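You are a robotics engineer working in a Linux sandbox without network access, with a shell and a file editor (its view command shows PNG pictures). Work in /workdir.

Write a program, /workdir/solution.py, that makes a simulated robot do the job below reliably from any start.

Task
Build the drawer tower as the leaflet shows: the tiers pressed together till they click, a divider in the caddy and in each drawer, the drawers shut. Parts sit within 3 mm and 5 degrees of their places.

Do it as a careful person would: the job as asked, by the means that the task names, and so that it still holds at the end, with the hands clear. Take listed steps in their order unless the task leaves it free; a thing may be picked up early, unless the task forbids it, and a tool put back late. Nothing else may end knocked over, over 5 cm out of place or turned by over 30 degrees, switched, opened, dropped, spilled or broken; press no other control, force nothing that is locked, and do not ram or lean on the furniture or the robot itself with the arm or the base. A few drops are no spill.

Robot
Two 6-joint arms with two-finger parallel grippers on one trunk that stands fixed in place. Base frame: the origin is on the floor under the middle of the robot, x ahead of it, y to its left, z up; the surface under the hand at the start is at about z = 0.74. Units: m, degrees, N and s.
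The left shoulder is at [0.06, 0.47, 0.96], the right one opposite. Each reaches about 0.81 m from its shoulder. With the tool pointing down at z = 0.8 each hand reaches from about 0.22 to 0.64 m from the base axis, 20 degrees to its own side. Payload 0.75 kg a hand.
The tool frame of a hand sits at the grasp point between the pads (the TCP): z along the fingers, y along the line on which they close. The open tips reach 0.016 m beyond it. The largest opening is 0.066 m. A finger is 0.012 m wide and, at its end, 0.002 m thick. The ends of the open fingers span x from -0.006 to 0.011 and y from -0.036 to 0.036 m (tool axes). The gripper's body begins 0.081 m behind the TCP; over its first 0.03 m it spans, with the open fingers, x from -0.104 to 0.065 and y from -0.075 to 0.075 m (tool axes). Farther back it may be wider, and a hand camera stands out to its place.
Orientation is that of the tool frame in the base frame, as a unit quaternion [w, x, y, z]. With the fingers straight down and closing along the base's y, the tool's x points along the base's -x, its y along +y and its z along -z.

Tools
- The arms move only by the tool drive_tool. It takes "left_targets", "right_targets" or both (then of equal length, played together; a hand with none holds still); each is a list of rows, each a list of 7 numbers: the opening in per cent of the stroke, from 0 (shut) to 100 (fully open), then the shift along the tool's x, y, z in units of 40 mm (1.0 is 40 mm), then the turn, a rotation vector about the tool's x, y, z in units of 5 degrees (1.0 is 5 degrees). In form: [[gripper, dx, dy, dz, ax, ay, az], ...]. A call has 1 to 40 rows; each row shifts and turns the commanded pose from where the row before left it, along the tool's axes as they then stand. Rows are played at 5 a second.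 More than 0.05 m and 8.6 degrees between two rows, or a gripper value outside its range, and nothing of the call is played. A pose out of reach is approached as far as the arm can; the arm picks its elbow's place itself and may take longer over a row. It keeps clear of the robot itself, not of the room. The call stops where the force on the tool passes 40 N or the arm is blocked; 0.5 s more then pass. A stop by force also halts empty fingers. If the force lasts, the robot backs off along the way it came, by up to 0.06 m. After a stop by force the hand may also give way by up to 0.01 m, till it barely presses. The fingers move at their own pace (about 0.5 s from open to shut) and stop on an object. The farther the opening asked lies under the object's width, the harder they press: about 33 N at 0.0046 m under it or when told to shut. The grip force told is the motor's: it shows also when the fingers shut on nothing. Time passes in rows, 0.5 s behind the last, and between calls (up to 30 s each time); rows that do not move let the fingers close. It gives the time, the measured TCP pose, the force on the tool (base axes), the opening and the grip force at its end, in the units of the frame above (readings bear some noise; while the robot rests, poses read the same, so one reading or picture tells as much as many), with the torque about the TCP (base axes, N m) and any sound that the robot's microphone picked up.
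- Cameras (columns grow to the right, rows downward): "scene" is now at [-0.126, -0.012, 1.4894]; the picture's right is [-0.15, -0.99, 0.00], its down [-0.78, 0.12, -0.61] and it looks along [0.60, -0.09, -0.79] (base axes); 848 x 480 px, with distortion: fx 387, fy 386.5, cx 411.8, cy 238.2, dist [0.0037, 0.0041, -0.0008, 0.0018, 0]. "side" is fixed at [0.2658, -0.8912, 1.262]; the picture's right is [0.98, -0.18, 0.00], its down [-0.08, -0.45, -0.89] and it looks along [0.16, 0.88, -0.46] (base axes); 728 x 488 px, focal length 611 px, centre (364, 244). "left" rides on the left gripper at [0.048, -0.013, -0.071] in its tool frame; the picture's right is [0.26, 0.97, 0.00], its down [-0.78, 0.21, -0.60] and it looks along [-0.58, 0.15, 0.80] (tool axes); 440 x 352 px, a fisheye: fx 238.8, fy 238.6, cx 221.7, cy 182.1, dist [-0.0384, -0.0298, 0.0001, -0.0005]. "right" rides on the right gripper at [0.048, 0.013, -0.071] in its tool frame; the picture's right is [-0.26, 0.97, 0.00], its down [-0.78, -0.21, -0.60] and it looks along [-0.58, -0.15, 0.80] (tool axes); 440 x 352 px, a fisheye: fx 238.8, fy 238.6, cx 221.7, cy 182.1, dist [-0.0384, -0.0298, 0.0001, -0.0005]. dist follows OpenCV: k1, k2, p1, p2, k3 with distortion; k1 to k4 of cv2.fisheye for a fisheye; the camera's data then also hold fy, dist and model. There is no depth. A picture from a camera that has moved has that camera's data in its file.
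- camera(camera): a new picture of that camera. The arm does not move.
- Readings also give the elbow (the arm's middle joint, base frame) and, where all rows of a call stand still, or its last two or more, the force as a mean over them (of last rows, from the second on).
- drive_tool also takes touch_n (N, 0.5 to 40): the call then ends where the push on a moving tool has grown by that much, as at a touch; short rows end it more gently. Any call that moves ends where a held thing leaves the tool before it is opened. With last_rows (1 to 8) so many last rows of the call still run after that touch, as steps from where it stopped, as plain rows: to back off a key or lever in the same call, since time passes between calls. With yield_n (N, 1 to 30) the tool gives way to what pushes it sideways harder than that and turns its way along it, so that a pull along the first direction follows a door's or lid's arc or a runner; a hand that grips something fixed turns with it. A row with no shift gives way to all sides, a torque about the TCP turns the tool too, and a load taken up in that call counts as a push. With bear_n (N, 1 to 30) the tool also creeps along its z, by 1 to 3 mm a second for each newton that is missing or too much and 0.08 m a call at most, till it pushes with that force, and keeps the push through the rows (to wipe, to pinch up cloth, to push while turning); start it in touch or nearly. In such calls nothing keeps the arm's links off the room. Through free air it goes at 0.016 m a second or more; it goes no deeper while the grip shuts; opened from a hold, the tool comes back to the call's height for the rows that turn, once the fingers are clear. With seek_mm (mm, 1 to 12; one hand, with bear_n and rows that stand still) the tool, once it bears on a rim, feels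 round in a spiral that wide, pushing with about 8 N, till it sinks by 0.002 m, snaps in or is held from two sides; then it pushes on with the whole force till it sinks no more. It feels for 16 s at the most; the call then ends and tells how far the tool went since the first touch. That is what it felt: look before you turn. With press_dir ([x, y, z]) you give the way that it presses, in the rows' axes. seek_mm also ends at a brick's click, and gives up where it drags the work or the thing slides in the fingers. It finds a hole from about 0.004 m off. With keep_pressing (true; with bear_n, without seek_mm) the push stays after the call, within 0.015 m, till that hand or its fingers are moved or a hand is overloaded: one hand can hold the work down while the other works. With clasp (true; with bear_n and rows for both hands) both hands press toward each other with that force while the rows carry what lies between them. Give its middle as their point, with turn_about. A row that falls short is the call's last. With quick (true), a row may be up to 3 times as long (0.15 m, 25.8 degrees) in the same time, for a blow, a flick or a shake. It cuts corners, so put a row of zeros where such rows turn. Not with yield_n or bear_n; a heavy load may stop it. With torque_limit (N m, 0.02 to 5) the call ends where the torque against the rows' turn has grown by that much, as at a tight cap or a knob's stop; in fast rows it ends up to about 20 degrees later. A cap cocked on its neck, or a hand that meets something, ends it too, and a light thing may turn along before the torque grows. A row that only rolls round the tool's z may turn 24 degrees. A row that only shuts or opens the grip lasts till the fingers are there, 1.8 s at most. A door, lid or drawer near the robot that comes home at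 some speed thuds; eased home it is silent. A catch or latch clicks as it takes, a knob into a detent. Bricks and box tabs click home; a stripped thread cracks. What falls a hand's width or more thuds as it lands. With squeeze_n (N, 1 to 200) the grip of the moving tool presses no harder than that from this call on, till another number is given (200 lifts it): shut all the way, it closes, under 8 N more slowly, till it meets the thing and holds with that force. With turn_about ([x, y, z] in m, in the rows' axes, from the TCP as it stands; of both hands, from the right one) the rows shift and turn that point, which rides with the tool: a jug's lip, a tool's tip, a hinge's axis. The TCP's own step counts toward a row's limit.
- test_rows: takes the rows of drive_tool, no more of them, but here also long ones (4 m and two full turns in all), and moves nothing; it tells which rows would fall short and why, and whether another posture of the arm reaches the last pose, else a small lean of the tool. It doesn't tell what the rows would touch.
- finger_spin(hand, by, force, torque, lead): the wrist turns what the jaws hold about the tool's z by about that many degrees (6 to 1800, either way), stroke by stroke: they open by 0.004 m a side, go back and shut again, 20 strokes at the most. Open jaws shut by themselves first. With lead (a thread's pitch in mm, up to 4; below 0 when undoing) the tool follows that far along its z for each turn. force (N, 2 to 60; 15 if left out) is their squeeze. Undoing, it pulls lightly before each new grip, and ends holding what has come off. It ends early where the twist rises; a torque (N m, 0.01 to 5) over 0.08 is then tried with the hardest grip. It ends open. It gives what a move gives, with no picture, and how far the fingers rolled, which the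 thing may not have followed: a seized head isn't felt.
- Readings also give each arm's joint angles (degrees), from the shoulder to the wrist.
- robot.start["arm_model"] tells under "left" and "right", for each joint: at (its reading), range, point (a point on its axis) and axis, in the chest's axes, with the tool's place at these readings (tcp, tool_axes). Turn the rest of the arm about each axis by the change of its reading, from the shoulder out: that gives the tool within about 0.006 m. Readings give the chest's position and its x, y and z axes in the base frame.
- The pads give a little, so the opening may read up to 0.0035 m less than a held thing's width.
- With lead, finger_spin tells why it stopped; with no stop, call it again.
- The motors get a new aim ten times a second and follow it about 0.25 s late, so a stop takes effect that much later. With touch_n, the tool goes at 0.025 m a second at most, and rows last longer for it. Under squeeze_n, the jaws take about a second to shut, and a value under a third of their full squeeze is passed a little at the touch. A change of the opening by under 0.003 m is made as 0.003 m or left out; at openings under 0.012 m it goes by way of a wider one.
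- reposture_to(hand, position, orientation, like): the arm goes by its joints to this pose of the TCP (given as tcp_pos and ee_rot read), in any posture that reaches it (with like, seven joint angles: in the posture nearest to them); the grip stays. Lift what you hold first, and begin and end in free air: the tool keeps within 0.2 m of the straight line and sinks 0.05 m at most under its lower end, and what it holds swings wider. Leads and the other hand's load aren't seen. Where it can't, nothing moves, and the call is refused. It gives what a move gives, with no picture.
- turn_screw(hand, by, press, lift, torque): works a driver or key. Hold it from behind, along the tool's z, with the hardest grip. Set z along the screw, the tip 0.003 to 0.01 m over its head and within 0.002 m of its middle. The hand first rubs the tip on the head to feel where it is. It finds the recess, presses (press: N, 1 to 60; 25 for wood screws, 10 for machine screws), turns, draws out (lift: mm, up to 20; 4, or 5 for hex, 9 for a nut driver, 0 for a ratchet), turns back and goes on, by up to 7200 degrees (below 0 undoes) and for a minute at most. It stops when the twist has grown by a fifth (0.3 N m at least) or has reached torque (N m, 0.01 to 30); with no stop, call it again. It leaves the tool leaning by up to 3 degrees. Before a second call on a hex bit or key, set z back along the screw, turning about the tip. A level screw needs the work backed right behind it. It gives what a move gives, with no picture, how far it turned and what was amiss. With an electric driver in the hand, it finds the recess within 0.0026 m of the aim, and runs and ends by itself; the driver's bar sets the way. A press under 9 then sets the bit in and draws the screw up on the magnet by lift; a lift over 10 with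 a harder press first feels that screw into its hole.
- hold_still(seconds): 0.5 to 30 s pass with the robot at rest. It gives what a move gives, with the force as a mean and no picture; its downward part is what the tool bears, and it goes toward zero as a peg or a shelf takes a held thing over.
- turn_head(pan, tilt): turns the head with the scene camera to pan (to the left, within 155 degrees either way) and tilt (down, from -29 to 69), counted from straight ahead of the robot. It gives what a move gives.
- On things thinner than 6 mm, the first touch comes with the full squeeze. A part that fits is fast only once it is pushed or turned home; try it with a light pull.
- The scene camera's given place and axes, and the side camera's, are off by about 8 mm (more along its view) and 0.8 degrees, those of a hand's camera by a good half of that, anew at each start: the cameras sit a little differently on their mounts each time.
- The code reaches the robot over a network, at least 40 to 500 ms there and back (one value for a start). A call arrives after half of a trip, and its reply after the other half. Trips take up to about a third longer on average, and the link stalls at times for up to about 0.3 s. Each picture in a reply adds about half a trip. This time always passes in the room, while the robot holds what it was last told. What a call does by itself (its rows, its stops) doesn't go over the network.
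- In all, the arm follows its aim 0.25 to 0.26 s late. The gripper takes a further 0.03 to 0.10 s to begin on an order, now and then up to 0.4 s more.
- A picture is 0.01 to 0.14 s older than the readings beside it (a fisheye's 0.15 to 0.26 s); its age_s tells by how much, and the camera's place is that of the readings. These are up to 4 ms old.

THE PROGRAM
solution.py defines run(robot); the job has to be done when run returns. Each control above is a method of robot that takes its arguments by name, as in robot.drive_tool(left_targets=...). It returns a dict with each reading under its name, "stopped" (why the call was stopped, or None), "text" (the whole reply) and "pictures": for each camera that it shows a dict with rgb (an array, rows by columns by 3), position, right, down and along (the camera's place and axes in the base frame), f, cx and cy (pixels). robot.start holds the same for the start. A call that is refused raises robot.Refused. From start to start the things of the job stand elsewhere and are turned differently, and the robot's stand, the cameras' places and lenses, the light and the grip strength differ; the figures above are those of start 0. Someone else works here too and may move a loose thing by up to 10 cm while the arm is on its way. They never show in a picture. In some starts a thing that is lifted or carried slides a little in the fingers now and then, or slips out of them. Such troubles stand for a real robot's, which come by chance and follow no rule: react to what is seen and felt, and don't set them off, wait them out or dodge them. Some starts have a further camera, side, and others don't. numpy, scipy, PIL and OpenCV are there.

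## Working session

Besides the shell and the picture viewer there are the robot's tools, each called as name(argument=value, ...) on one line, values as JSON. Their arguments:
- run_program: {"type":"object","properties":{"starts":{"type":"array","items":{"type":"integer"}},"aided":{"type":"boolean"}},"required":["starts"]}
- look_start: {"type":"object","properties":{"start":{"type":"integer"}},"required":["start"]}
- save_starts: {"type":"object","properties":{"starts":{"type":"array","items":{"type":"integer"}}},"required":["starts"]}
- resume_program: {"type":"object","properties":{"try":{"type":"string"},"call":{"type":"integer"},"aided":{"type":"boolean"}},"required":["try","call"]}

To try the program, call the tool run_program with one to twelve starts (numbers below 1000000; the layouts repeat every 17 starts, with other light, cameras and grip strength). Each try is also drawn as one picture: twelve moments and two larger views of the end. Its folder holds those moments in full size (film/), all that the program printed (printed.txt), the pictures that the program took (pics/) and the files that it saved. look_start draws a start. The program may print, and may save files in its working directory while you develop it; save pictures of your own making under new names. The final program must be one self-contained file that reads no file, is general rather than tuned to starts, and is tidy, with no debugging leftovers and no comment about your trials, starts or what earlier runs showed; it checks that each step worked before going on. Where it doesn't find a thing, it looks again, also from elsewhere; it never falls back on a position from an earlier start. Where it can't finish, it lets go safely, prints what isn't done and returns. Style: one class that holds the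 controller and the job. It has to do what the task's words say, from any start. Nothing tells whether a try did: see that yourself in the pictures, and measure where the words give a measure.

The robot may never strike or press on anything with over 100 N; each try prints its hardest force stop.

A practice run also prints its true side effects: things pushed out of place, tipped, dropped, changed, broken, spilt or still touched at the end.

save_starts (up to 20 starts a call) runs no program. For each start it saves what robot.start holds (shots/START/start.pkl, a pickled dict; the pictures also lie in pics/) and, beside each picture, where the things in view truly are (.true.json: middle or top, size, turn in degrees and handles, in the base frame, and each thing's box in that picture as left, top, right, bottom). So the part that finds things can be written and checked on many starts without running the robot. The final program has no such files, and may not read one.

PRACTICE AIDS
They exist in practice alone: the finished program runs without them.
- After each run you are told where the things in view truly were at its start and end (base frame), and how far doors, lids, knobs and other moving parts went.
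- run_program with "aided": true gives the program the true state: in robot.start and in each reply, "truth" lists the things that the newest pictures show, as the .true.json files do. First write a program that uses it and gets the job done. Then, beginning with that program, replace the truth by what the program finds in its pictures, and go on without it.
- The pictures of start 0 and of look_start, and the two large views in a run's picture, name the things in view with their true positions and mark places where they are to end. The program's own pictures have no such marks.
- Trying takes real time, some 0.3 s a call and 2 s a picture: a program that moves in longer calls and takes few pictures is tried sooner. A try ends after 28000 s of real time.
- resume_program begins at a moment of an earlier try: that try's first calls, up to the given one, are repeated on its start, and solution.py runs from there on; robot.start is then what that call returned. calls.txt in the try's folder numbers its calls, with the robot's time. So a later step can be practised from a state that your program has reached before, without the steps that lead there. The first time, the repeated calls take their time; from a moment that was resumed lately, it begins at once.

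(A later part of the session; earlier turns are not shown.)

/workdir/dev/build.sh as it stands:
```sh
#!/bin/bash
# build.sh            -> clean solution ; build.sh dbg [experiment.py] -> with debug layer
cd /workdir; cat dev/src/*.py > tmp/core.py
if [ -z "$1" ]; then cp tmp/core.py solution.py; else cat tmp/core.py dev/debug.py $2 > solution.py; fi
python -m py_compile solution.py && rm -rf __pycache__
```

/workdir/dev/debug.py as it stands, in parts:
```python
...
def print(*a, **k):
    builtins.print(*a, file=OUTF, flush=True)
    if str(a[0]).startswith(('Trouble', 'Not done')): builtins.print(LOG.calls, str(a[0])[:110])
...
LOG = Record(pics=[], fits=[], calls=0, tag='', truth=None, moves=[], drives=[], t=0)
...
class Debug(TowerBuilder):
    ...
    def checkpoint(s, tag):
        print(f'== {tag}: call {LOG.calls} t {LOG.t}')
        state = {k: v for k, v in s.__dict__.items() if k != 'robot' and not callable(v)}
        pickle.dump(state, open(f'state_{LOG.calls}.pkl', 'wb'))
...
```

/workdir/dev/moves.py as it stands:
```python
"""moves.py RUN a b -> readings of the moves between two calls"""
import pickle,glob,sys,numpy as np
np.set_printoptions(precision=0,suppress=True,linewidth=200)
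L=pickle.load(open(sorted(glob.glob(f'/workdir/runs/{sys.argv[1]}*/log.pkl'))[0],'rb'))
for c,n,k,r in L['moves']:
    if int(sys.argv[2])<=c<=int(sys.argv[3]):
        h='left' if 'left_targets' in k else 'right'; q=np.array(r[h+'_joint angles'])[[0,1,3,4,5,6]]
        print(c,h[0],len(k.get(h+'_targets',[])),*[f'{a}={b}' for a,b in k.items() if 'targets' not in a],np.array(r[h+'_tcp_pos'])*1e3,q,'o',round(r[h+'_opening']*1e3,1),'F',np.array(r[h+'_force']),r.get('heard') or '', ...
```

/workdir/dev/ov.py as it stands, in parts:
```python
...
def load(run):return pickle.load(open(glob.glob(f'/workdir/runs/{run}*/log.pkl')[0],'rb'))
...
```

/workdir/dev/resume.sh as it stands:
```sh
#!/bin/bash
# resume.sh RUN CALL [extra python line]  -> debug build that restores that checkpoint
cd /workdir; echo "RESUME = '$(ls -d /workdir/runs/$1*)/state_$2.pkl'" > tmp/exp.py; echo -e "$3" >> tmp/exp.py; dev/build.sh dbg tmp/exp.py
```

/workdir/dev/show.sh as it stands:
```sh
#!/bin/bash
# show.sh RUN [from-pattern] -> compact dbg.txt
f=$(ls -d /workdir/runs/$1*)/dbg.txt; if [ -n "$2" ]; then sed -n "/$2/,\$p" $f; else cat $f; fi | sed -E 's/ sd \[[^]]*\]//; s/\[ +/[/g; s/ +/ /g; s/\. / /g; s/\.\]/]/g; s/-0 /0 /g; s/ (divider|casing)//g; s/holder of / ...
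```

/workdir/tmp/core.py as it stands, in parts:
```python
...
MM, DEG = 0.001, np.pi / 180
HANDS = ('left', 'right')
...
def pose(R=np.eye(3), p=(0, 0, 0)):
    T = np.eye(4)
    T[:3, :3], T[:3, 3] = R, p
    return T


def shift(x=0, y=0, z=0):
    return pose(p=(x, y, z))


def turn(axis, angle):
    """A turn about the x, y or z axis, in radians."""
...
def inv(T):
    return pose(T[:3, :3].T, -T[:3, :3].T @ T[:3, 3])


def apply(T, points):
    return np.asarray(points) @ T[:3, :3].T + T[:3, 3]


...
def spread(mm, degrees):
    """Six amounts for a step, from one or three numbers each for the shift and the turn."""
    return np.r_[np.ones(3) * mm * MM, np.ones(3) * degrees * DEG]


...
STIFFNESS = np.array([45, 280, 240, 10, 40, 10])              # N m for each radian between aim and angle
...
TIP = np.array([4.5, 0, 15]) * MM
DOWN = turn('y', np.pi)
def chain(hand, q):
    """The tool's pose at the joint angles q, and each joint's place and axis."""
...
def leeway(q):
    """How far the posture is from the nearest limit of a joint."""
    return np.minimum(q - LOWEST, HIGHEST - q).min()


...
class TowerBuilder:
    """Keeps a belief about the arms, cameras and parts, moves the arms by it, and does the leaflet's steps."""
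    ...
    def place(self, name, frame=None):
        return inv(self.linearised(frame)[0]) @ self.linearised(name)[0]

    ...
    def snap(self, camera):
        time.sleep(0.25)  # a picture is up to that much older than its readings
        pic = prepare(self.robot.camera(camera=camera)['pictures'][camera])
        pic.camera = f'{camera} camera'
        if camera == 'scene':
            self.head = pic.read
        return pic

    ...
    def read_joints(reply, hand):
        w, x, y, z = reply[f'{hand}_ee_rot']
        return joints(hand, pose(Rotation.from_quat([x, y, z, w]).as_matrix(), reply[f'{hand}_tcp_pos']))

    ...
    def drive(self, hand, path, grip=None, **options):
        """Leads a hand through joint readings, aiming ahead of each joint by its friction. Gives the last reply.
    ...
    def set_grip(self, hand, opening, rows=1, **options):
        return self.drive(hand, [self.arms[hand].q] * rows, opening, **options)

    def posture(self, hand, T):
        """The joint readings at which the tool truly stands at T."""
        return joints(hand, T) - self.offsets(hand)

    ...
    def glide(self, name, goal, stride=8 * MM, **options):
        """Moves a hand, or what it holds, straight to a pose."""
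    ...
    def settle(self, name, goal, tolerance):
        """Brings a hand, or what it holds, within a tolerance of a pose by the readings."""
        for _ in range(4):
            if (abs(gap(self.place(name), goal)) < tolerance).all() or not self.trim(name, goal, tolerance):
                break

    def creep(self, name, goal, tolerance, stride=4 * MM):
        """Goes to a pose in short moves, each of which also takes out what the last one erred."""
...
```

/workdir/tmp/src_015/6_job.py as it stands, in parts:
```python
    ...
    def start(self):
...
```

```bash
cd /workdir; python - <<'E'
import pickle,numpy as np
L=pickle.load(open('runs/022_start11/log.pkl','rb'))
for c,n,k,r in L['moves']: print(c,r['left_joint angles'],r['left_force'],r['left_wrist_torque'],r['left_tcp_pos'])
E
python dev/ov.py 022 p0; python - <<'E'
import cv2,glob
f=sorted(glob.glob('/workdir/runs/022*/pics/*left.png'))[-1]; g=sorted(glob.glob('/workdir/runs/020*/pics/*left.png'))[-1]
a,b=cv2.imread(f),cv2.imread(g); import numpy as np
cv2.imwrite('/workdir/tmp/ov.png',cv2.resize(np.clip(np.hstack([b,a])*1.6,0,255).astype('uint8'),None,fx=1.5,fy=1.5,interpolation=cv2.INTER_CUBIC))
E
```

```text
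37 [29.5, 62.4, 0.0, 48.2, 21.2, 31.0, -89.6] [-13.5, 7.9, 7.8] [0.15, 0.11, 0.21] [0.6516, 0.0925, 0.7906]
38 [29.6, 62.0, 0.0, 48.8, 21.2, 31.0, -89.3] [10.6, -5.6, -3.7] [0.06, 0.09, 0.07] [0.65, 0.0927, 0.7915]
39 [29.6, 61.8, 0.0, 48.9, 20.8, 31.1, -88.6] [14.6, -7.8, -6.0] [-0.01, 0.17, 0.1] [0.6493, 0.0927, 0.792]
40 [29.6, 61.7, 0.0, 49.0, 20.7, 31.3, -87.7] [9.1, -4.9, -4.3] [0.09, 0.38, -0.02] [0.6491, 0.0925, 0.7928]
41 [29.7, 61.6, 0.0, 49.0, 20.3, 31.3, -87.1] [2.4, -1.9, -5.5] [-0.06, -0.15, 0.06] [0.6487, 0.0922, 0.7933]
42 [29.9, 61.6, 0.0, 48.7, 20.3, 31.1, -86.7] [18.5, -10.1, -6.4] [0.12, 0.2, -0.07] [0.6491, 0.0893, 0.7958]
43 [30.1, 61.6, 0.0, 48.7, 20.3, 31.1, -86.1] [-1.2, 0.6, -6.4] [-0.16, -0.23, 0.11] [0.6484, 0.0878, 0.797]
44 [30.2, 61.6, 0.0, 48.4, 20.2, 30.9, -85.6] [17.2, -8.3, -7.3] [0.1, 0.35, -0.09] [0.6488, 0.0858, 0.7991]
45 [30.3, 61.6, 0.0, 48.4, 20.1, 30.8, -85.2] [13.9, -6.8, -7.7] [0.15, 0.17, -0.06] [0.649, 0.0853, 0.7995]
46 [30.3, 61.6, 0.0, 48.4, 20.4, 30.6, -84.8] [16.2, -8.0, -7.3] [0.26, 0.28, -0.13] [0.6493, 0.0848, 0.7999]
47 [30.2, 61.5, 0.0, 48.6, 21.0, 30.3, -84.3] [12.2, -7.0, -8.4] [0.28, 0.3, -0.07] [0.6494, 0.0847, 0.8002]
48 [30.2, 61.4, 0.0, 48.9, 21.5, 29.8, -83.8] [17.8, -8.4, -8.5] [0.36, 0.39, -0.11] [0.65, 0.0845, 0.8007]
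49 [30.2, 61.3, 0.0, 49.0, 21.6, 29.6, -82.7] [0.4, -0.3, -9.0] [0.29, 0.26, -0.09] [0.6499, 0.0846, 0.8007]
51 [30.4, 60.6, 0.0, 48.4, 22.5, 28.6, -83.5] [7.2, -4.6, 0.7] [0.14, 0.06, -0.08] [0.6554, 0.0788, 0.8174]
```

View /workdir/tmp/ov.png

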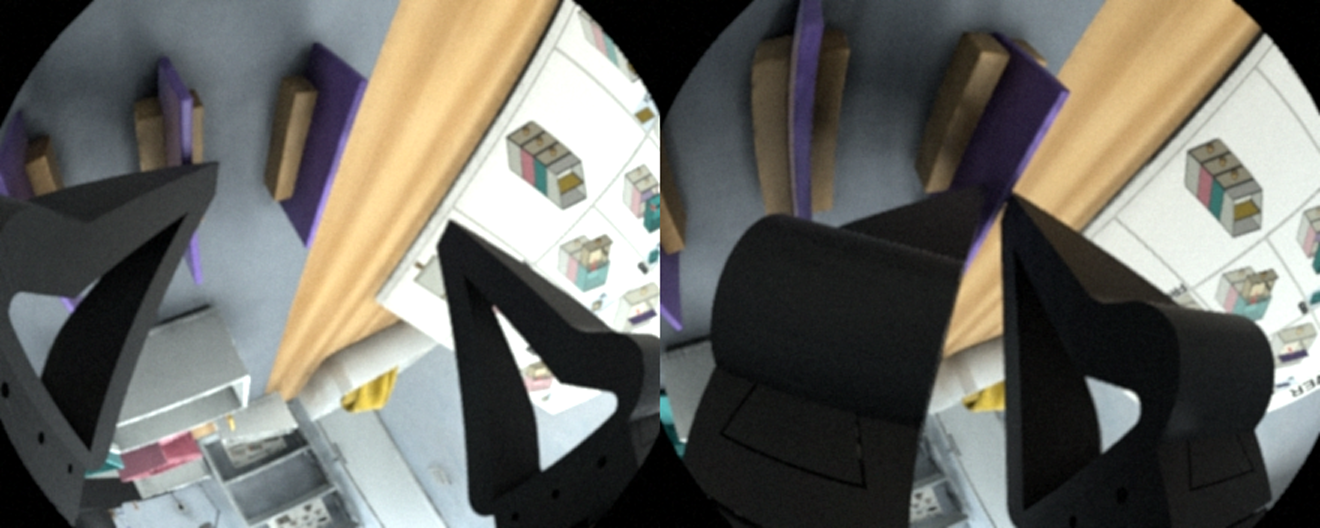

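```bash
cd /workdir; python - <<'E'
import pickle,numpy as np
L=pickle.load(open('runs/022_start11/log.pkl','rb'))
t=L['pics'][0][1]
things=t['things'] if isinstance(t,dict) and 'things' in t else t
if isinstance(things,dict): things=[x for v in things.values() for x in (v['things'] if isinstance(v,dict) else v)]
for x in things:
    if 'purple' in x['name']: print(x)
E
```

```text
{'name': 'low purple divider', 'centre': [0.564, 0.111, 0.767], 'size': [0.077, 0.003, 0.029], 'yaw': -102.0, 'tilt': 0, 'foot_top_z': [0.753, 0.782]}
{'name': 'low purple divider', 'centre': [0.611, 0.101, 0.767], 'size': [0.077, 0.003, 0.029], 'yaw': -102.0, 'tilt': 0, 'foot_top_z': [0.753, 0.782]}
{'name': 'low purple divider', 'centre': [0.657, 0.08, 0.769], 'size': [0.077, 0.003, 0.029], 'yaw': -102.0, 'tilt': 4, 'foot_top_z': [0.753, 0.786]}
```

```bash
cd /workdir; for r in 017 018; do W=100 dev/show.sh $r | grep -n "pick \['purple" ; done; python dev/moves.py 018 372 383 | cut -c1-120;  python dev/moves.py 018 494 506 | cut -c1-120; python dev/moves.py 017 120 140 | cut -c1-120
```

```text
116:- c137 pick ['purple 1']
126:- c370 pick ['purple 2']
252:- c549 pick ['purple 3']
275:- c570 pick ['purple 3']
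372 l 1 [578. 135. 845.] [ 24.  49.  60.  34.  56. -96.] o 65.9 F [18. -8. -4.]  
374 l 3 [578. 113. 817.] [ 26.  54.  55.  33.  55. -94.] o 65.9 F [-14.   7.   4.]  
376 l 2 [579. 110. 809.] [ 27.  56.  54.  33.  55. -94.] o 27.9 F [-15.   7.   3.]  
377 l 3 [580.  99. 794.] [ 28.  59.  51.  33.  55. -93.] o 27.9 F [-16.   8.   3.]  
378 l 1 [582.  97. 792.] [ 28.  60.  50.  33.  54. -94.] o 27.9 F [-9.  6.  4.]  
379 l 1 [582.  96. 788.] [ 28.  60.  50.  34.  54. -94.] o 27.9 F [-7.  4.  5.]  
380 l 1 squeeze_n=12 [579.  95. 785.] [ 28.  60.  50.  34.  54. -94.] o 3.2 F [-16.   8.   4.]  
381 l 7 [578.  98. 793.] [ 28.  60.  50.  33.  56. -92.] o 2.5 F [ 11.  -5. -13.]  
382 l 5 squeeze_n=200 [578. 103. 836.] [ 27.  54.  52.  33.  58. -92.] o 1.7 F [ 19. -11.  -6.]  
383 r 29 [ 430. -117.  898.] [ 30.  42.  66.  36.  86. -52.] o 65.9 F [-14.  -8.  -0.]  
495 l 1 [417. 109. 889.] [ 49.  30.  81. -10.  62.  53.] o 2.1 F [ 12. -11.  -3.]  
496 l 1 [415. 110. 891.] [ 49.  29.  82. -10.  61.  52.] o 2.1 F [ 11. -13.  -3.]  
497 l 1 [417. 116. 890.] [ 48.  29.  82. -10.  62.  52.] o 2.1 F [ 10. -11.  -4.]  
498 l 1 [418. 121. 890.] [48. 28. 83. -9. 61. 52.] o 2.1 F [ 10. -13.  -3.]  
500 l 1 [418. 118. 889.] [48. 28. 84. -9. 60. 52.] o 2.1 F [ 11. -12.  -2.]  
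501 l 1 [417. 115. 890.] [ 48.  28.  84. -10.  60.  52.] o 2.1 F [  9. -10.  -3.]  
503 l 1 [415. 117. 887.] [ 48.  28.  84. -10.  60.  53.] o 2.1 F [ 3. -1. -5.]  
504 l 8 [418.  99. 889.] [49. 32. 77. -9. 65. 53.] o 2.1 F [-9. 12. -2.]  
506 l 1 [418.  98. 887.] [ 49.  31.  79. -10.  63.  53.] o 2.1 F [ 12. -14.  -4.]  
121 l 11 [410.  67. 796.] [49. 48. 66.  1. 67. 52.] o 2.1 F [-10.  13.   1.]  
123 l 1 [410.  67. 796.] [49. 48. 66.  1. 67. 52.] o 16.1 F [ 4. -5. -1.]  
124 l 5 [410.  66. 847.] [49. 44. 63.  0. 74. 52.] o 16.1 F [ 2. -2. -7.]  
125 l 31 [ 328.  444. 1079.] [  6. -27. 114.  -0.  78.   6.] o 16.1 F [ 6. -1.  4.]  
126 r 34 [ 327. -440. 1078.] [  6. -28. 114.   0.  77.   6.] o 65.9 F [7. 1. 3.]  
127 l 33 [398.  44. 839.] [52. 47. 60. -1. 75. 55.] o 53.0 F [-9. 12.  1.]  
128 l 1 [411.  58. 840.] [50. 46. 61. -0. 74. 52.] o 53.0 F [ 13. -15.  -2.]  
129 l 5 [407.  53. 802.] [50. 49. 62.  0. 70. 52.] o 53.0 F [ 2. -1.  4.]  
130 l 4 [410.  45. 801.] [50. 51. 58.  1. 72. 53.] o 26.0 F [-11.  15.   1.]  
131 l 1 [408.  42. 801.] [51. 51. 58.  1. 71. 53.] o 26.0 F [-1.  3.  2.]  
132 l 1 [410.  44. 801.] [51. 51. 58. -0. 71. 53.] o 26.0 F [-4.  6.  2.]  
133 l 5 [410.  45. 801.] [51. 51. 58. -0. 72. 53.] o 4.0 F [ 3. -3.  2.]  
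134 l 1 [410.  45. 801.] [51. 51. 58. -0. 72. 54.] o 19.9 F [-4.  6.  2.]  
135 l 6 [409.  45. 849.] [51. 48. 56. -0. 78. 54.] o 19.9 F [ 2. -2. -8.]  
136 l 33 [ 327.  443. 1081.] [  6. -27. 113.  -1.  79.   6.] o 19.9 F [ 6. -1.  3.]  
138 l 35 [545. 124. 845.] [ 29.  56.  43.  20.  78. -76.] o 65.9 F [-9.  5.  2.]  
140 l 2 [538. 117. 815.] [ 30.  57.  47.  20.  72. -77.] o 65.9 F [ 2. -1.  4.]  
```

```bash
cd /workdir; python dev/moves.py 017 141 150 | cut -c1-120; for r in 011 012; do ls -d runs/$r*; W=100 dev/show.sh $r | grep -n -A3 "pick \['purple" | head -5; done; python - <<'E'
import pickle,glob
for run in ('011','012'):
    L=pickle.load(open(glob.glob(f'/workdir/runs/{run}*/log.pkl')[0],'rb'))
    M=L['moves']
    for i,(c,n,k,r) in enumerate(M[:-2]):
        if i and 'left_opening' in r and r['left_opening']<.004 and M[i-1][3].get('left_opening',0)>.02:
            for c,n,k,r in M[i:i+3]: print(run,c,len(k.get('left_targets',[])),r['left_tcp_pos'],r['left_force'],r['left_opening'])
E
```

```text
142 l 2 [540. 112. 808.] [ 30.  58.  46.  20.  71. -77.] o 28.3 F [-15.  10.   2.]  
143 l 3 [538. 109. 790.] [ 31.  60.  46.  20.  70. -76.] o 28.3 F [-16.  11.   4.]  
144 l 1 [538. 105. 788.] [ 31.  60.  46.  21.  69. -77.] o 28.3 F [-16.   9.   3.]  
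145 l 1 [538. 106. 783.] [ 31.  60.  46.  21.  69. -76.] o 28.3 F [ 4. -2.  2.]  
146 l 1 squeeze_n=200 [536. 103. 784.] [ 31.  60.  46.  21.  69. -76.] o 1.7 F [ 2. -0.  3.]  
147 l 7 [536. 106. 802.] [ 31.  59.  46.  20.  71. -76.] o 1.7 F [ 8. -5. -7.]  
148 l 5 squeeze_n=200 [536. 110. 835.] [ 31.  56.  44.  20.  76. -75.] o 1.7 F [ 3. -2. -6.]  
149 r 31 [ 435. -112.  853.] [ 28.  50.  65.  46.  85. -23.] o 65.9 F [-15.  -7.   2.]  
runs/011_start1
runs/012_start1
2:- c92 pick ['purple 2']
3- c94 p0 f0 left H-purple 2: ok 0.58/46 0.58/46 step [0.9 -0.3 0.4 -0.1 -0.3 -0.2] TRUE err [0.6 5.2 
4- c96 p1 f2 left H-purple 2: NO 0.41/76 0.40/79 step [0 0 0 0 0 0] TRUE err [0.6 5.2 0.1] yaw 0.9 til
5-the purple 2 is not where it was
--Traceback (most recent call last):
  File "<stdin>", line 3, in <module>
IndexError: list index out of range
```

```bash
cd /workdir; cat > tmp/far2.py <<'E'
def tr(b,T0):
    b.snap('left'); t=LOG.truth
    things=t['things'] if isinstance(t,dict) and 'things' in t else t
    if isinstance(things,dict): things=[x for v in things.values() for x in (v['things'] if isinstance(v,dict) else v)]
    x=max((x for x in things if 'purple' in x['name']),key=lambda x:x['centre'][0])
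    return np.round((np.array(x['centre'])-[.658,.092,.767])@T0[:3,:3]*1e3,1),x['tilt'],x['yaw'],x['foot_top_z']
def rd(b,r,tag,T0):
    T=b.place('left'); p=apply(T,TIP); arm=b.arms['left']
    print(tag, 'tip', np.round(apply(inv(T0),p)*1e3,1), 'F',r['left_force'],'open',r['left_opening'],r['left_finger_force'], *tr(b,T0))
def pull(b,hand,d,T0,n=10):
    arm=b.arms[hand]; start=b.place(hand)
    _,places,axes=chain(hand,arm.q)
    per=np.cross(axes,apply(chain(hand,arm.q)[0],TIP)-places)@d/STIFFNESS
    print('per',per/DEG)
    for k in range(n):
        r=b.drive(hand,[arm.q+per*2])
        rd(b,r,f'up{2*k+2}',T0)
        if (b.place(hand)[:3,3]-start[:3,3])@d>22*MM or r['stopped']: break
def experiment(b):
    name,choice,hand=b.x.name,b.x.choice,'left'; T0=b.place(name)
    b.glide(hand,b.place(hand)@shift(z=-3*MM))
    rd(b,b.set_grip(hand,0,squeeze_n=SQ),'shut',T0)
    pull(b,hand,T0[:3,2],T0)
    rd(b,b.set_grip(hand,0,squeeze_n=200),'firm',T0)
    rd(b,b.glide(hand, shift(z=25 * MM) @ b.place(hand) @ shift(z=-10 * MM)),'away',T0)
SQ=8
E
dev/resume.sh 020 36 "$(cat tmp/far2.py)"
```

```text
(no output)
```

resume_program(try="020_start11", call=36, aided=true)

```text
start 11: the program ran to its end; ended at 120 s after 14 calls; force stops 0; side effects: none; picture: runs/023_start11/film.png
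truly, at the start (base frame, m): small cream drawer middle [0.415, 0.148, 0.773], turned 171.0 degrees; low purple divider middle [0.564, 0.112, 0.767], turned -102.0 degrees; small cream drawer middle [0.484, 0.336, 0.773], turned -157.0 degrees; low purple divider middle [0.611, 0.102, 0.767], turned -102.0 degrees; small cream drawer middle [0.616, 0.248, 0.773], turned -14.0 degrees; low purple divider middle [0.658, 0.092, 0.767], turned -102.0 degrees; tall yellow divider middle [0.549, -0.202, 0.776], turned -102.0 degrees; pink casing middle [0.385, -0.339, 0.778], turned 107.0 degrees; teal casing middle [0.396, -0.095, 0.778], turned 159.0 degrees; white brush caddy middle [0.543, -0.416, 0.786], turned -103.0 degrees; grey work board middle [0.493, -0.032, 0.752], turned -102.0 degrees; white casing middle [0.537, -0.041, 0.778], turned -102.0 degrees
truly, at the end (base frame, m): small cream drawer middle [0.419, 0.147, 0.773], turned 171.0 degrees; low purple divider middle [0.57, 0.11, 0.768], turned -103.0 degrees; small cream drawer middle [0.489, 0.335, 0.773], turned -157.0 degrees; low purple divider middle [0.616, 0.099, 0.767], turned -102.0 degrees; small cream drawer middle [0.621, 0.246, 0.773], turned -14.0 degrees; low purple divider middle [0.661, 0.081, 0.767], turned -103.0 degrees; tall yellow divider middle [0.551, -0.204, 0.776], turned -103.0 degrees; pink casing middle [0.385, -0.339, 0.778], turned 107.0 degrees; teal casing middle [0.398, -0.095, 0.778], turned 159.0 degrees; white brush caddy middle [0.543, -0.417, 0.786], turned -104.0 degrees; grey work board middle [0.497, -0.033, 0.752], turned -103.0 degrees; white casing middle [0.54, -0.042, 0.778], turned -102.0 degrees; drawer tower leaflet middle [0.894, -0.013, 0.873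], turned -102.0 degrees; towel middle [0.924, 0.338, 0.766], its own corners [[0.91, 0.246, 0.743], [0.983, 0.32, 0.743], [0.999, 0.437, 0.743], [0.856, 0.273, 0.773]], 20% lying open
RuntimeError: the left arm stopped: stopped in row 1 (left hand): the held thing left the tool; the commanded pose is now the measured one
```

```bash
cd /workdir; W=200 dev/show.sh 023 | head -18
```

```text
shut tip [0.6 1.1 22.1] F [11.6, -7.3, 0.5] open 0.0085 11.4 [0 0 1] 3 -102.0 [0.753, 0.782]
per [0 -0.14 -0.1 -0.18 -0.18 0.01]
up2 tip [0.4 1.3 22.6] F [-12.6, 8.3, -0.3] open 0.0085 11.2 [-6.1 -0.2 1 ] 1 -102.0 [0.753, 0.784]
up4 tip [-6.6 0.3 27.6] F [1.4, -1.3, -6.5] open 0.0071 6.7 [-6.9 -1.4 1 ] 4 -102.0 [0.753, 0.784]
up6 tip [-7.3 0.3 28.4] F [0.1, -0.4, -6.0] open 0.0068 5.9 [-7.8 -1.6 2 ] 4 -102.0 [0.753, 0.785]
up8 tip [-9 -0.6 30.7] F [-12.7, 5.9, -6.6] open 0.0065 5.2 [-7.6 -2.6 2 ] 4 -102.0 [0.753, 0.786]
up10 tip [-11.6 -2.5 33.8] F [-10.5, 5.3, -1.1] open 0.0034 7.7 [-10.2 -5.2 1 ] 1 -103.0 [0.753, 0.782]
 !! 50 ['stopped in row 1 (left hand): the held thing left the tool; the commanded pose is now the measured one']
Traceback (most recent call last):
 File "solution.py", line 1724, in run
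 try: experiment(b)
 ~~~~~~~~~~^^^
 File "solution.py", line 1752, in experiment
 pull(b,hand,T0[:3,2],T0)
 ~~~~^^^^^^^^^^^^^^^^^^^^
 File "solution.py", line 1745, in pull
 r=b.drive(hand,[arm.q+per*2])
 File "solution.py", line 1694, in drive
```

```bash
cd /workdir; python - <<'E'
s=open('tmp/far2.py').read()
s=s[:s.index('def experiment')]+'''
def tr(b,T0): return (np.round((b.arms['left'].aim-b.arms['left'].q)/DEG,2),)
def experiment(b):
    name,choice,hand=b.x.name,b.x.choice,'left'; T0=b.place(name)
    b.set_grip(hand,40*MM)
    rd(b,b.glide(hand,b.place(hand)@shift(z=-3*MM)),'back',T0)
    pull(b,hand,T0[:3,2],T0,6)
    rd(b,b.set_grip(hand,40*MM,10),'wait',T0)
    for k in range(4): rd(b,b.glide(hand,shift(z=-4*MM)@b.place(hand)),'down',T0)
    for k in range(5): rd(b,b.glide(hand,shift(z=4*MM)@b.place(hand)),'up',T0)
'''
open('tmp/far3.py','w').write(s)
E
dev/resume.sh 020 36 "$(cat tmp/far3.py)"
```

```text
(no output)
```

resume_program(try="020_start11", call=36, aided=true)

```text
start 11: the program ran to its end; ended at 126 s after 17 calls; force stops 0; side effects: none; picture: runs/024_start11/film.png
truly, at the start (base frame, m): small cream drawer middle [0.415, 0.148, 0.773], turned 171.0 degrees; low purple divider middle [0.564, 0.112, 0.767], turned -102.0 degrees; small cream drawer middle [0.484, 0.336, 0.773], turned -157.0 degrees; low purple divider middle [0.611, 0.102, 0.767], turned -102.0 degrees; small cream drawer middle [0.616, 0.248, 0.773], turned -14.0 degrees; low purple divider middle [0.658, 0.092, 0.767], turned -102.0 degrees; tall yellow divider middle [0.549, -0.202, 0.776], turned -102.0 degrees; pink casing middle [0.385, -0.339, 0.778], turned 107.0 degrees; teal casing middle [0.396, -0.095, 0.778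], turned 159.0 degrees; white brush caddy middle [0.543, -0.416, 0.786], turned -103.0 degrees; grey work board middle [0.493, -0.032, 0.752], turned -102.0 degrees; white casing middle [0.537, -0.041, 0.778], turned -102.0 degrees
truly, at the end (base frame, m): small cream drawer middle [0.415, 0.148, 0.773], turned 171.0 degrees; low purple divider middle [0.564, 0.112, 0.767], turned -102.0 degrees; small cream drawer middle [0.484, 0.336, 0.773], turned -157.0 degrees; low purple divider middle [0.611, 0.101, 0.768], turned -102.0 degrees; small cream drawer middle [0.616, 0.248, 0.773], turned -14.0 degrees; low purple divider middle [0.658, 0.092, 0.768], turned -102.0 degrees; tall yellow divider middle [0.549, -0.202, 0.776], turned -102.0 degrees; pink casing middle [0.385, -0.339, 0.778], turned 107.0 degrees; teal casing middle [0.396, -0.095, 0.778], turned 159.0 degrees; white brush caddy middle [0.543, -0.416, 0.786], turned -103.0 degrees; white casing middle [0.537, -0.041, 0.778], turned -102.0 degrees; grey work board middle [0.493, -0.032, 0.752], turned -102.0 degrees; drawer tower leaflet middle [0.894, -0.013, 0.873], turned -102.0 degrees; towel middle [0.924, 0.338, 0.766], its own corners [[0.91, 0.246, 0.743], [0.983, 0.32, 0.743], [0.999, 0.437, 0.743], [0.856, 0.273, 0.773]], 20% lying open
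```

```bash
cd /workdir; W=200 dev/show.sh 024 | head -22
```

```text
back tip [0.7 -2.4 26.9] F [20.1, -10.8, -3.8] open 0.0394 0.1 [-0.07 -1.34 0.73 0.17 -0.11 -0.21]
per [0 -0.15 -0.1 -0.19 -0.18 0.02]
up2 tip [0.6 -2.6 27.4] F [1.5, -0.8, -6.2] open 0.0398 0.0 [-0.02 -1.51 -0.22 -0.35 -0.18 0.42]
up4 tip [-1.9 -5 31.4] F [12.1, -6.6, -7.2] open 0.0398 0.0 [0.05 -1.75 -0.2 0.07 0.07 -0.17]
up6 tip [-2.5 -7.4 37.3] F [5.1, -2.0, -6.7] open 0.0398 0.0 [0.11 -1.71 -0.21 -0.69 -0.01 0.51]
up8 tip [-5.1 -11 44.6] F [1.2, -2.1, -6.9] open 0.0398 0.0 [0.09 -1.96 0.44 -0.11 -0.39 -0.03]
up10 tip [-5.9 -13.8 50 ] F [16.3, -7.6, -6.7] open 0.0398 0.0 [0.09 -2.04 0.44 -0.19 -0.23 0.03]
wait tip [-5.9 -14.3 52.1] F [18.2, -9.7, -6.9] open 0.0398 0.1 [0.09 -1.82 0.28 -0.13 -0.02 0.02]
down tip [-7 -15.6 53.8] F [3.4, -1.6, 2.6] open 0.0398 0.0 [0.1 -0.02 0.4 0.21 -0.01 -0.4 ]
down tip [-7 -16.1 51.3] F [2.4, -1.8, 3.4] open 0.0398 0.1 [0.1 0.1 0.39 0.12 0.03 -0.34]
down tip [-7.2 -15.5 47 ] F [-1.2, 1.5, 4.1] open 0.0398 0.1 [0.09 0.17 0.21 0.45 0.06 -0.62]
down tip [-7 -16.4 46.2] F [-7.5, 4.5, 5.7] open 0.0391 0.0 [0.16 0.49 0.05 -0.14 0.36 0.34]
up tip [-7 -14.7 46.6] F [14.7, -7.2, -5.3] open 0.0394 0.2 [0.19 -1.28 0.36 -0.26 0 0.34]
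up tip [-6.7 -14.4 46.6] F [5.0, -2.4, -7.3] open 0.0394 0.0 [0.26 -1.62 0.36 -0.71 0.22 0.75]
up tip [-6.5 -13.5 47.4] F [9.4, -5.3, -7.6] open 0.0394 0.1 [0.25 -1.86 0.32 -0.62 0.14 0.53]
up tip [-6.7 -14.4 53 ] F [18.5, -9.4, -7.9] open 0.0398 0.1 [0.25 -1.82 0.41 -0.57 0.3 0.47]
up tip [-6.4 -14.3 57 ] F [15.3, -7.9, -7.9] open 0.0398 0.0 [0.26 -1.81 0.45 -0.89 0.16 0.85]
== end: call 53 t 126.0
cpu 0.07394622000000001 pics 0
```

```bash
cd /workdir; cat > tmp/fric.py <<'E'
import sys,pickle,glob,numpy as np
sys.path.insert(0,'/workdir/tmp')
from core import *
np.set_printoptions(precision=2,suppress=True,linewidth=200)
R=[]
for run in ('016','017','018','024'):
    L=pickle.load(open(glob.glob(f'/workdir/runs/{run}*/log.pkl')[0],'rb'))
    M={c:r for c,n,k,r in L['moves']}
    prev={}
    for c,h,q0,w0,a0,path,q,w,a in L['drives']:
        r=M[c]; q=TowerBuilder.read_joints(r,h); T,pl,ax=chain(h,q)
        F,Mo=np.array(r[h+'_force']),np.array(r[h+'_wrist_torque'])
        tau=-(np.cross(ax,T[:3,3]-pl)@F+ax@Mo)
        lever=np.linalg.norm((pl[3]-pl[1])[:2]); 
        last=path[-1]-(path[-2] if len(path)>1 else q0)
        R.append(dict(run=run,c=c,h=h,q=q,tau=tau,off=a-q,step=last,moved=q-q0,prev=prev.get(h),a0=a0,pl=pl,T=T,n=len(path)))
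        prev[h]=R[-1]; R[-1]['a']=a
pickle.dump(R,open('tmp/fric.pkl','wb'))
for j in range(6):
    X=[];Y=[]
    for r in R:
        p=r['prev']
        if p is not None and np.allclose(p['a'],r['a0']) and r['n']<=2 and abs(r['moved']).max()<3*DEG:
            X.append((r['off']-p['off'])[j]);Y.append((r['tau']-p['tau'])[j])
    X,Y=np.array(X),np.array(Y); k=(X@Y)/(X@X); k2=(Y@Y)/(X@Y)
    print(j,len(X),'K',round(k,1),round(k2,1),'res deg',round(np.std(X-Y/k2)/DEG,3),'sd',round(X.std()/DEG,3))
for run in ('016','017','018'):
  for h in HANDS:
    out=[]
    for j in range(6):
        S=[r for r in R if r['run']==run and r['h']==h and abs(r['step'][j])>.3*DEG and r['moved'][j]*r['step'][j]>0 and abs(r['moved'][j])>.3*DEG]
        out.append([np.median([r['tau'][j] for r in S if r['step'][j]*s>0]) for s in (1,-1)])
    print(run,h,np.array(out).T.tolist().__repr__()[:0],np.array(out).T.ravel())
for j in (1,2):
  for s in (1,-1):
    S=[r for r in R if r['step'][j]*s>.2*DEG and r['moved'][j]*s>.2*DEG]
    x=np.array([np.linalg.norm((r['pl'][3]-r['pl'][j])[:2])*.7+.3*np.linalg.norm((r['T'][:3,3]-r['pl'][j])[:2]) for r in S]);y=np.array([r['tau'][j] for r in S])
    print(j,s,[(round(a,2),round(float(np.median(y[(x>a)&(x<a+.05)])),2),round(float(np.subtract(*np.percentile(y[(x>a)&(x<a+.05)],[75,25]))),2)) for a in np.arange(.2,.65,.05).tolist() if ((x>a)&(x<a+.05)).sum()>3])
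E
python tmp/fric.py
```

```text
Traceback (most recent call last):
  File "/workdir/tmp/fric.py", line 10, in <module>
    for c,h,q0,w0,a0,path,q,w,a in L['drives']:
                                   ~^^^^^^^^^^
KeyError: 'drives'
```

```bash
cd /workdir; sed -i "s/for run in ('016','017','018','024')/for run in ('017','018','024')/; s/for run in ('016','017','018'):/for run in ('017','018'):/" tmp/fric.py; python tmp/fric.py 2>&1 | tail -20
```

```text
0 243 K 86.2 1146.3 res deg 0.112 sd 0.116
1 243 K 57.7 897.2 res deg 0.39 sd 0.404
2 243 K 179.8 1093.9 res deg 0.309 sd 0.338
3 243 K 14.1 103.3 res deg 0.29 sd 0.313
4 243 K 10.6 7588.2 res deg 0.341 sd 0.341
5 243 K 1.4 105.3 res deg 0.332 sd 0.334
017 left  [ 0.13 -0.21  2.57  0.16  0.64 -0.    0.15 -0.28 -3.34 -0.11 -0.06  0.03]
017 right  [ 0.06 -0.36  2.51  0.23  0.47 -0.01 -0.14  0.13 -3.47 -0.19  0.09  0.01]
018 left  [ 0.13 -1.    2.7   0.01 -1.81 -0.03  0.29 -0.25 -4.07 -0.09  0.72  0.  ]
018 right  [-0.    1.26  2.12  0.2   0.35  0.02  0.08 -0.67 -3.43  0.01  0.21  0.02]
1 1 [(0.25, 1.32, 0.12), (0.3, 1.31, 0.08), (0.4, 0.2, 1.85), (0.45, -0.35, 2.07), (0.5, -0.94, 1.19), (0.55, -1.0, 3.08), (0.6, -1.26, 2.43)]
1 -1 [(0.2, 0.23, 0.2), (0.25, -2.28, 0.3), (0.45, -1.01, 2.1), (0.5, -2.82, 4.01), (0.55, -2.91, 2.08), (0.6, -2.53, 0.59)]
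2 1 [(0.2, 1.46, 0.62), (0.25, 1.99, 2.36), (0.3, 2.76, 0.39)]
2 -1 [(0.2, -2.37, 1.23), (0.25, -3.66, 1.51), (0.3, -3.66, 1.58)]
```

```bash
cd /workdir; python - <<'E'
s=open('tmp/far2.py').read()
s=s[:s.index('def experiment')]+'''
def experiment(b):
    name,choice,hand=b.x.name,b.x.choice,'left'; T0=b.place(name); arm=b.arms[hand]
    rd(b,b.set_grip(hand,0,squeeze_n=8),'shut',T0)
    arm.slack=arm.slack*[1,1.4,1,1,1,1]
    for k in range(6):
        rd(b,b.glide(hand,pose(p=T0[:3,:3]@[12*MM,0,3*MM])@b.place(hand),4*MM),'slide',T0)
    rd(b,b.set_grip(hand,0,squeeze_n=200),'firm',T0)
    rd(b,b.glide(hand, shift(z=25 * MM) @ b.place(hand) @ shift(z=-10 * MM)),'away',T0)
'''
open('tmp/far3.py','w').write(s)
E
dev/resume.sh 020 36 "$(cat tmp/far3.py)"
```

```text
(no output)
```

resume_program(try="020_start11", call=36, aided=true)

```text
start 11: the program ran to its end; ended at 118 s after 9 calls; force stops 0; side effects: none; picture: runs/025_start11/film.png
truly, at the start (base frame, m): small cream drawer middle [0.415, 0.148, 0.773], turned 171.0 degrees; low purple divider middle [0.564, 0.112, 0.767], turned -102.0 degrees; small cream drawer middle [0.484, 0.336, 0.773], turned -157.0 degrees; low purple divider middle [0.611, 0.102, 0.767], turned -102.0 degrees; small cream drawer middle [0.616, 0.248, 0.773], turned -14.0 degrees; low purple divider middle [0.658, 0.092, 0.767], turned -102.0 degrees; tall yellow divider middle [0.549, -0.202, 0.776], turned -102.0 degrees; pink casing middle [0.385, -0.339, 0.778], turned 107.0 degrees; teal casing middle [0.396, -0.095, 0.778], turned 159.0 degrees; white brush caddy middle [0.543, -0.416, 0.786], turned -103.0 degrees; grey work board middle [0.493, -0.032, 0.752], turned -102.0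 degrees; white casing middle [0.537, -0.041, 0.778], turned -102.0 degrees
truly, at the end (base frame, m): small cream drawer middle [0.415, 0.148, 0.773], turned 171.0 degrees; low purple divider middle [0.564, 0.111, 0.767], turned -102.0 degrees; small cream drawer middle [0.484, 0.336, 0.773], turned -157.0 degrees; low purple divider middle [0.611, 0.101, 0.767], turned -102.0 degrees; small cream drawer middle [0.616, 0.248, 0.773], turned -14.0 degrees; low purple divider middle [0.665, 0.129, 0.763], turned -121.0 degrees; tall yellow divider middle [0.549, -0.202, 0.776], turned -102.0 degrees; pink casing middle [0.385, -0.339, 0.778], turned 107.0 degrees; teal casing middle [0.396, -0.095, 0.778], turned 159.0 degrees; white brush caddy middle [0.543, -0.416, 0.786], turned -103.0 degrees; white casing middle [0.537, -0.041, 0.778], turned -102.0 degrees; grey work board middle [0.493, -0.032, 0.752], turned -102.0 degrees; drawer tower leaflet middle [0.894, -0.013, 0.873], turned -102.0 degrees; towel middle [0.924, 0.338, 0.766], its own corners [[0.91, 0.246, 0.743], [0.983, 0.32, 0.743], [0.999, 0.437, 0.743], [0.856, 0.273, 0.773]], 20% lying open
RuntimeError: the left arm stopped: stopped in row 4 (left hand): the held thing left the tool; the commanded pose is now the measured one
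```

```bash
cd /workdir; W=200 dev/show.sh 025 | head -12
```

```text
shut tip [-1.2 -0.5 21.9] F [-1.0, 1.5, 5.6] open 0.0099 9.5 [-0.8 -1.2 0 ] 2 -102.0 [0.753, 0.782]
slide tip [-0.5 2 23.9] F [21.3, -12.4, -8.3] open 0.0078 3.5 [-1.2 0.8 1 ] 7 -102.0 [0.753, 0.782]
slide tip [4.7 4.2 30.1] F [19.8, -13.7, -8.6] open 0.0065 7.9 [1.8 1.4 6 ] 12 -103.0 [0.753, 0.794]
slide tip [9.8 5.5 34.7] F [18.4, -14.0, -6.9] open 0.0065 7.1 [4.7 2 10 ] 19 -105.0 [0.753, 0.802]
 !! 45 ['stopped in row 4 (left hand): the held thing left the tool; the commanded pose is now the measured one']
)
 ~~~~~~~~~~^^^
 File "solution.py", line 1754, in experiment
 rd(b,b.glide(hand,pose(p=T0[:3,:3]@[12*MM,0,3*MM])@b.place(hand),4*MM),'slide',T0)
 ~~~~~~~^^^^^^^^^^^^^^^^^^^^^^^^^^^^^^^^^^^^^^^^^^^^^^^^^^^^^^^^^^
 File "solution.py", line 998, in glide
 return self.drive(hand, path, **options)
```

```bash
cd /workdir; python - <<'E'
s=open('tmp/far2.py').read()
s=s[:s.index('def experiment')]+'''
def experiment(b):
    name,choice,hand=b.x.name,b.x.choice,'left'; T0=b.place(name); arm=b.arms[hand]
    rd(b,b.set_grip(hand,0,squeeze_n=15),'shut',T0)
    arm.slack=arm.slack*[1,1.5,1,1,1,1]
    for k in range(6):
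        rd(b,b.glide(hand,pose(p=T0[:3,:3]@[0,0,5*MM])@b.place(hand),2*MM),'up',T0)
    rd(b,b.set_grip(hand,0,squeeze_n=200),'firm',T0)
    rd(b,b.glide(hand, shift(z=25 * MM) @ b.place(hand) @ shift(z=-10 * MM)),'away',T0)
'''
open('tmp/far3.py','w').write(s)
E
dev/resume.sh 020 36 "$(cat tmp/far3.py)"
```

```text
(no output)
```

resume_program(try="020_start11", call=36, aided=true)

```text
start 11: the program ran to its end; ended at 116 s after 9 calls; force stops 1, the hardest at 40 N; side effects: tower divider2 is still touched; picture: runs/026_start11/film.png
truly, at the start (base frame, m): small cream drawer middle [0.415, 0.148, 0.773], turned 171.0 degrees; low purple divider middle [0.564, 0.112, 0.767], turned -102.0 degrees; small cream drawer middle [0.484, 0.336, 0.773], turned -157.0 degrees; low purple divider middle [0.611, 0.102, 0.767], turned -102.0 degrees; small cream drawer middle [0.616, 0.248, 0.773], turned -14.0 degrees; low purple divider middle [0.658, 0.092, 0.767], turned -102.0 degrees; tall yellow divider middle [0.549, -0.202, 0.776], turned -102.0 degrees; pink casing middle [0.385, -0.339, 0.778], turned 107.0 degrees; teal casing middle [0.396, -0.095, 0.778], turned 159.0 degrees; white brush caddy middle [0.543, -0.416, 0.786], turned -103.0 degrees; grey work board middle [0.493, -0.032, 0.752], turned -102.0 degrees; white casing middle [0.537, -0.041, 0.778], turned -102.0 degrees
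truly, at the end (base frame, m): small cream drawer middle [0.415, 0.148, 0.773], turned 171.0 degrees; low purple divider middle [0.564, 0.112, 0.767], turned -102.0 degrees; small cream drawer middle [0.484, 0.336, 0.773], turned -157.0 degrees; low purple divider middle [0.611, 0.101, 0.767], turned -102.0 degrees; small cream drawer middle [0.616, 0.248, 0.773], turned -14.0 degrees; low purple divider middle [0.658, 0.091, 0.768], turned -102.0 degrees; tall yellow divider middle [0.549, -0.202, 0.776], turned -102.0 degrees; pink casing middle [0.385, -0.339, 0.778], turned 107.0 degrees; teal casing middle [0.396, -0.095, 0.778], turned 159.0 degrees; white brush caddy middle [0.543, -0.416, 0.786], turned -103.0 degrees; white casing middle [0.537, -0.041, 0.778], turned -102.0 degrees; grey work board middle [0.493, -0.032, 0.752], turned -102.0 degrees; drawer tower leaflet middle [0.894, -0.013, 0.873], turned -102.0 degrees; towel middle [0.924, 0.338, 0.766], its own corners [[0.91, 0.246, 0.743], [0.983, 0.32, 0.743], [0.999, 0.437, 0.743], [0.856, 0.273, 0.773]], 20% lying open
RuntimeError: the left arm stopped: stopped in row 3 (left hand): the force on the tool passed its limit at 40 N (the readings are from after the stop); the commanded pose is now the measured one
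```

```bash
cd /workdir; W=200 dev/show.sh 026 | head -12
```

```text
shut tip [-2 0.2 21.4] F [0.2, 1.5, 6.2] open 0.0088 19.3 [-2 -0.4 1 ] 1 -102.0 [0.753, 0.782]
up tip [-1.9 1.1 22 ] F [12.9, -7.2, -9.9] open 0.0082 17.9 [-2 -0.4 1 ] 3 -102.0 [0.753, 0.782]
up tip [-1.2 1.7 23.5] F [10.9, -6.8, -13.3] open 0.0078 15.9 [-2 -0.4 1 ] 3 -102.0 [0.753, 0.782]
up tip [-1.1 2.3 25.1] F [21.5, -12.3, -14.6] open 0.0068 12.6 [-2 -0.4 1 ] 3 -102.0 [0.753, 0.782]
 !! 45 ['stopped in row 3 (left hand): the force on the tool passed its limit at 40 N (the readings are from after the stop); the commanded pose is now the measured one']
 line 1754, in experiment
 rd(b,b.glide(hand,pose(p=T0[:3,:3]@[0,0,5*MM])@b.place(hand),2*MM),'up',T0)
 ~~~~~~~^^^^^^^^^^^^^^^^^^^^^^^^^^^^^^^^^^^^^^^^^^^^^^^^^^^^^^
 File "solution.py", line 998, in glide
 return self.drive(hand, path, **options)
 ~~~~~~~~~~^^^^^^^^^^^^^^^^^^^^^^^
 File "solution.py", line 1694, in drive
```

```bash
cd /workdir; python - <<'E'
s=open('tmp/far2.py').read()
s=s[:s.index('def experiment')]+'''
def experiment(b):
    name,choice,hand=b.x.name,b.x.choice,'left'; T0=b.place(name); arm=b.arms[hand]
    arm.slack=arm.slack*[1,1.4,1,1,1,1]
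    goal=T0@shift(0,1.5*MM,4*MM)@inv(T0)@b.place(hand)
    b.settle(hand,goal,spread(1,2))
    rd(b,b.set_grip(hand,0,squeeze_n=8),'shut',T0)
    for k in range(8):
        r=b.glide(hand,pose(p=T0[:3,:3]@[0,.4*MM,3*MM])@b.place(hand),2*MM)
        rd(b,r,'up',T0)
        if r['left_opening']<.003: break
    rd(b,b.set_grip(hand,0,squeeze_n=200),'firm',T0)
    rd(b,b.glide(hand, shift(z=25 * MM) @ b.place(hand) @ shift(z=-10 * MM)),'away',T0)
'''
open('tmp/far3.py','w').write(s)
E
dev/resume.sh 020 36 "$(cat tmp/far3.py)"
```

```text
(no output)
```

resume_program(try="020_start11", call=36, aided=true)

```text
start 11: the program ran to its end; ended at 123 s after 14 calls; force stops 0; side effects: none; picture: runs/027_start11/film.png
truly, at the start (base frame, m): small cream drawer middle [0.415, 0.148, 0.773], turned 171.0 degrees; low purple divider middle [0.564, 0.112, 0.767], turned -102.0 degrees; small cream drawer middle [0.484, 0.336, 0.773], turned -157.0 degrees; low purple divider middle [0.611, 0.102, 0.767], turned -102.0 degrees; small cream drawer middle [0.616, 0.248, 0.773], turned -14.0 degrees; low purple divider middle [0.658, 0.092, 0.767], turned -102.0 degrees; tall yellow divider middle [0.549, -0.202, 0.776], turned -102.0 degrees; pink casing middle [0.385, -0.339, 0.778], turned 107.0 degrees; teal casing middle [0.396, -0.095, 0.778], turned 159.0 degrees; white brush caddy middle [0.543, -0.416, 0.786], turned -103.0 degrees; grey work board middle [0.493, -0.032, 0.752], turned -102.0 degrees; white casing middle [0.537, -0.041, 0.778], turned -102.0 degrees
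truly, at the end (base frame, m): small cream drawer middle [0.415, 0.148, 0.773], turned 171.0 degrees; low purple divider middle [0.565, 0.111, 0.767], turned -102.0 degrees; small cream drawer middle [0.484, 0.336, 0.773], turned -157.0 degrees; low purple divider middle [0.612, 0.101, 0.767], turned -102.0 degrees; small cream drawer middle [0.616, 0.247, 0.773], turned -14.0 degrees; low purple divider middle [0.659, 0.093, 0.768], turned -102.0 degrees; tall yellow divider middle [0.549, -0.202, 0.776], turned -102.0 degrees; pink casing middle [0.385, -0.339, 0.778], turned 107.0 degrees; teal casing middle [0.396, -0.095, 0.778], turned 159.0 degrees; white brush caddy middle [0.543, -0.416, 0.786], turned -103.0 degrees; white casing middle [0.537, -0.041, 0.778], turned -102.0 degrees; grey work board middle [0.493, -0.032, 0.752], turned -102.0 degrees; drawer tower leaflet middle [0.894, -0.013, 0.873], turned -102.0 degrees; towel middle [0.924, 0.338, 0.766], its own corners [[0.91, 0.246, 0.743], [0.983, 0.32, 0.743], [0.999, 0.437, 0.743], [0.856, 0.273, 0.773]], 20% lying open
RuntimeError: the left arm stopped: stopped in row 2 (left hand): the held thing left the tool; the commanded pose is now the measured one
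```

```bash
cd /workdir; W=200 dev/show.sh 027 | head -14
```

```text
shut tip [-1.5 1.1 27.5] F [-21.4, 10.9, 5.6] open 0.0054 8.4 [-0.8 -1.2 1 ] 2 -102.0 [0.753, 0.782]
up tip [-1.7 2.4 28.1] F [21.3, -11.8, -8.4] open 0.0051 6.6 [-1 -0.2 1 ] 2 -102.0 [0.753, 0.782]
up tip [-1.7 2.9 28.2] F [14.2, -7.6, -9.6] open 0.0048 6.3 [-1 -0.2 1 ] 3 -102.0 [0.753, 0.782]
up tip [-2.1 3.5 35.2] F [1.2, -0.5, -5.7] open 0.0037 5.0 [-1 -0.2 5 ] 3 -102.0 [0.756, 0.788]
up tip [-2 2.8 39.2] F [22.1, -11.7, -5.8] open 0.0031 6.3 [0.2 -1 7 ] 4 -102.0 [0.757, 0.791]
 !! 50 ['stopped in row 2 (left hand): the held thing left the tool; the commanded pose is now the measured one']
ack (most recent call last):
 File "solution.py", line 1724, in run
 try: experiment(b)
 ~~~~~~~~~~^^^
 File "solution.py", line 1756, in experiment
 r=b.glide(hand,pose(p=T0[:3,:3]@[0,.4*MM,3*MM])@b.place(hand),2*MM)
 File "solution.py", line 998, in glide
 return self.drive(hand, path, **options)
```

```bash
cd /workdir; python - <<'E'
s=open('tmp/far2.py').read()
s=s[:s.index('def pull')]+'''
def experiment(b):
    name,hand=b.x.name,'left'; T0=b.place(name); arm=b.arms[hand]
    best=[]
    for flip,lean,cant in itertools.product((0,180),range(-40,41,10),range(-36,37,2)):
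        free=np.clip(cant,-6,6); depth=8
        tilt=turn('z',flip*DEG)@shift(z=6*MM)@turn('x',free*DEG)@shift(z=-6*MM)
        tool=shift(z=-depth/2*MM)@turn('y',lean*DEG)@DOWN@pose(p=-TIP)
        take=tilt@shift(z=(29-depth/2+abs(np.sin(lean*DEG))*4.5)*MM)@turn('x',(cant-free)*DEG)@tool
        q=b.posture(hand,T0@take)
        if leeway(q)>-1.5*DEG and abs(q[5]-arm.q[5])<1.2: best.append((abs(cant)+abs(lean)/10,cant,lean,q/DEG,take))
    best.sort(key=lambda c:c[0])
    for c in best[:4]: print(c[1:4])
    goal=T0@best[0][4]; print('goal tip',apply(best[0][4],TIP)*1e3)
    b.glide(hand,b.place(hand)@shift(z=-20*MM))
    b.glide(hand,goal@shift(z=-20*MM)); b.glide(hand,goal@shift(z=-7*MM))
    b.creep(hand, goal, spread([2, 1.2, 1.21], 2))
    rd(b,b.set_grip(hand,20*MM),'there',T0); print(arm.q/DEG)
    b.checkpoint('ready')
    go(b)
def go(b):
    name,hand=b.x.name,'left'; T0=b.place(name); arm=b.arms[hand]
    arm.slack=arm.slack*[1,1.4,1,1,1,1]
    rd(b,b.set_grip(hand,0,squeeze_n=9),'shut',T0)
    for k in range(6):
        r=b.glide(hand,pose(p=T0[:3,:3]@[0,1.2*MM,4*MM])@b.place(hand),2*MM)
        rd(b,r,'up',T0)
    rd(b,b.set_grip(hand,0,squeeze_n=200),'firm',T0)
    rd(b,b.glide(hand, shift(z=25 * MM) @ b.place(hand) @ shift(z=-10 * MM)),'away',T0)
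'''
open('tmp/far3.py','w').write(s)
E
dev/resume.sh 020 36 "$(cat tmp/far3.py)"
```

```text
(no output)
```

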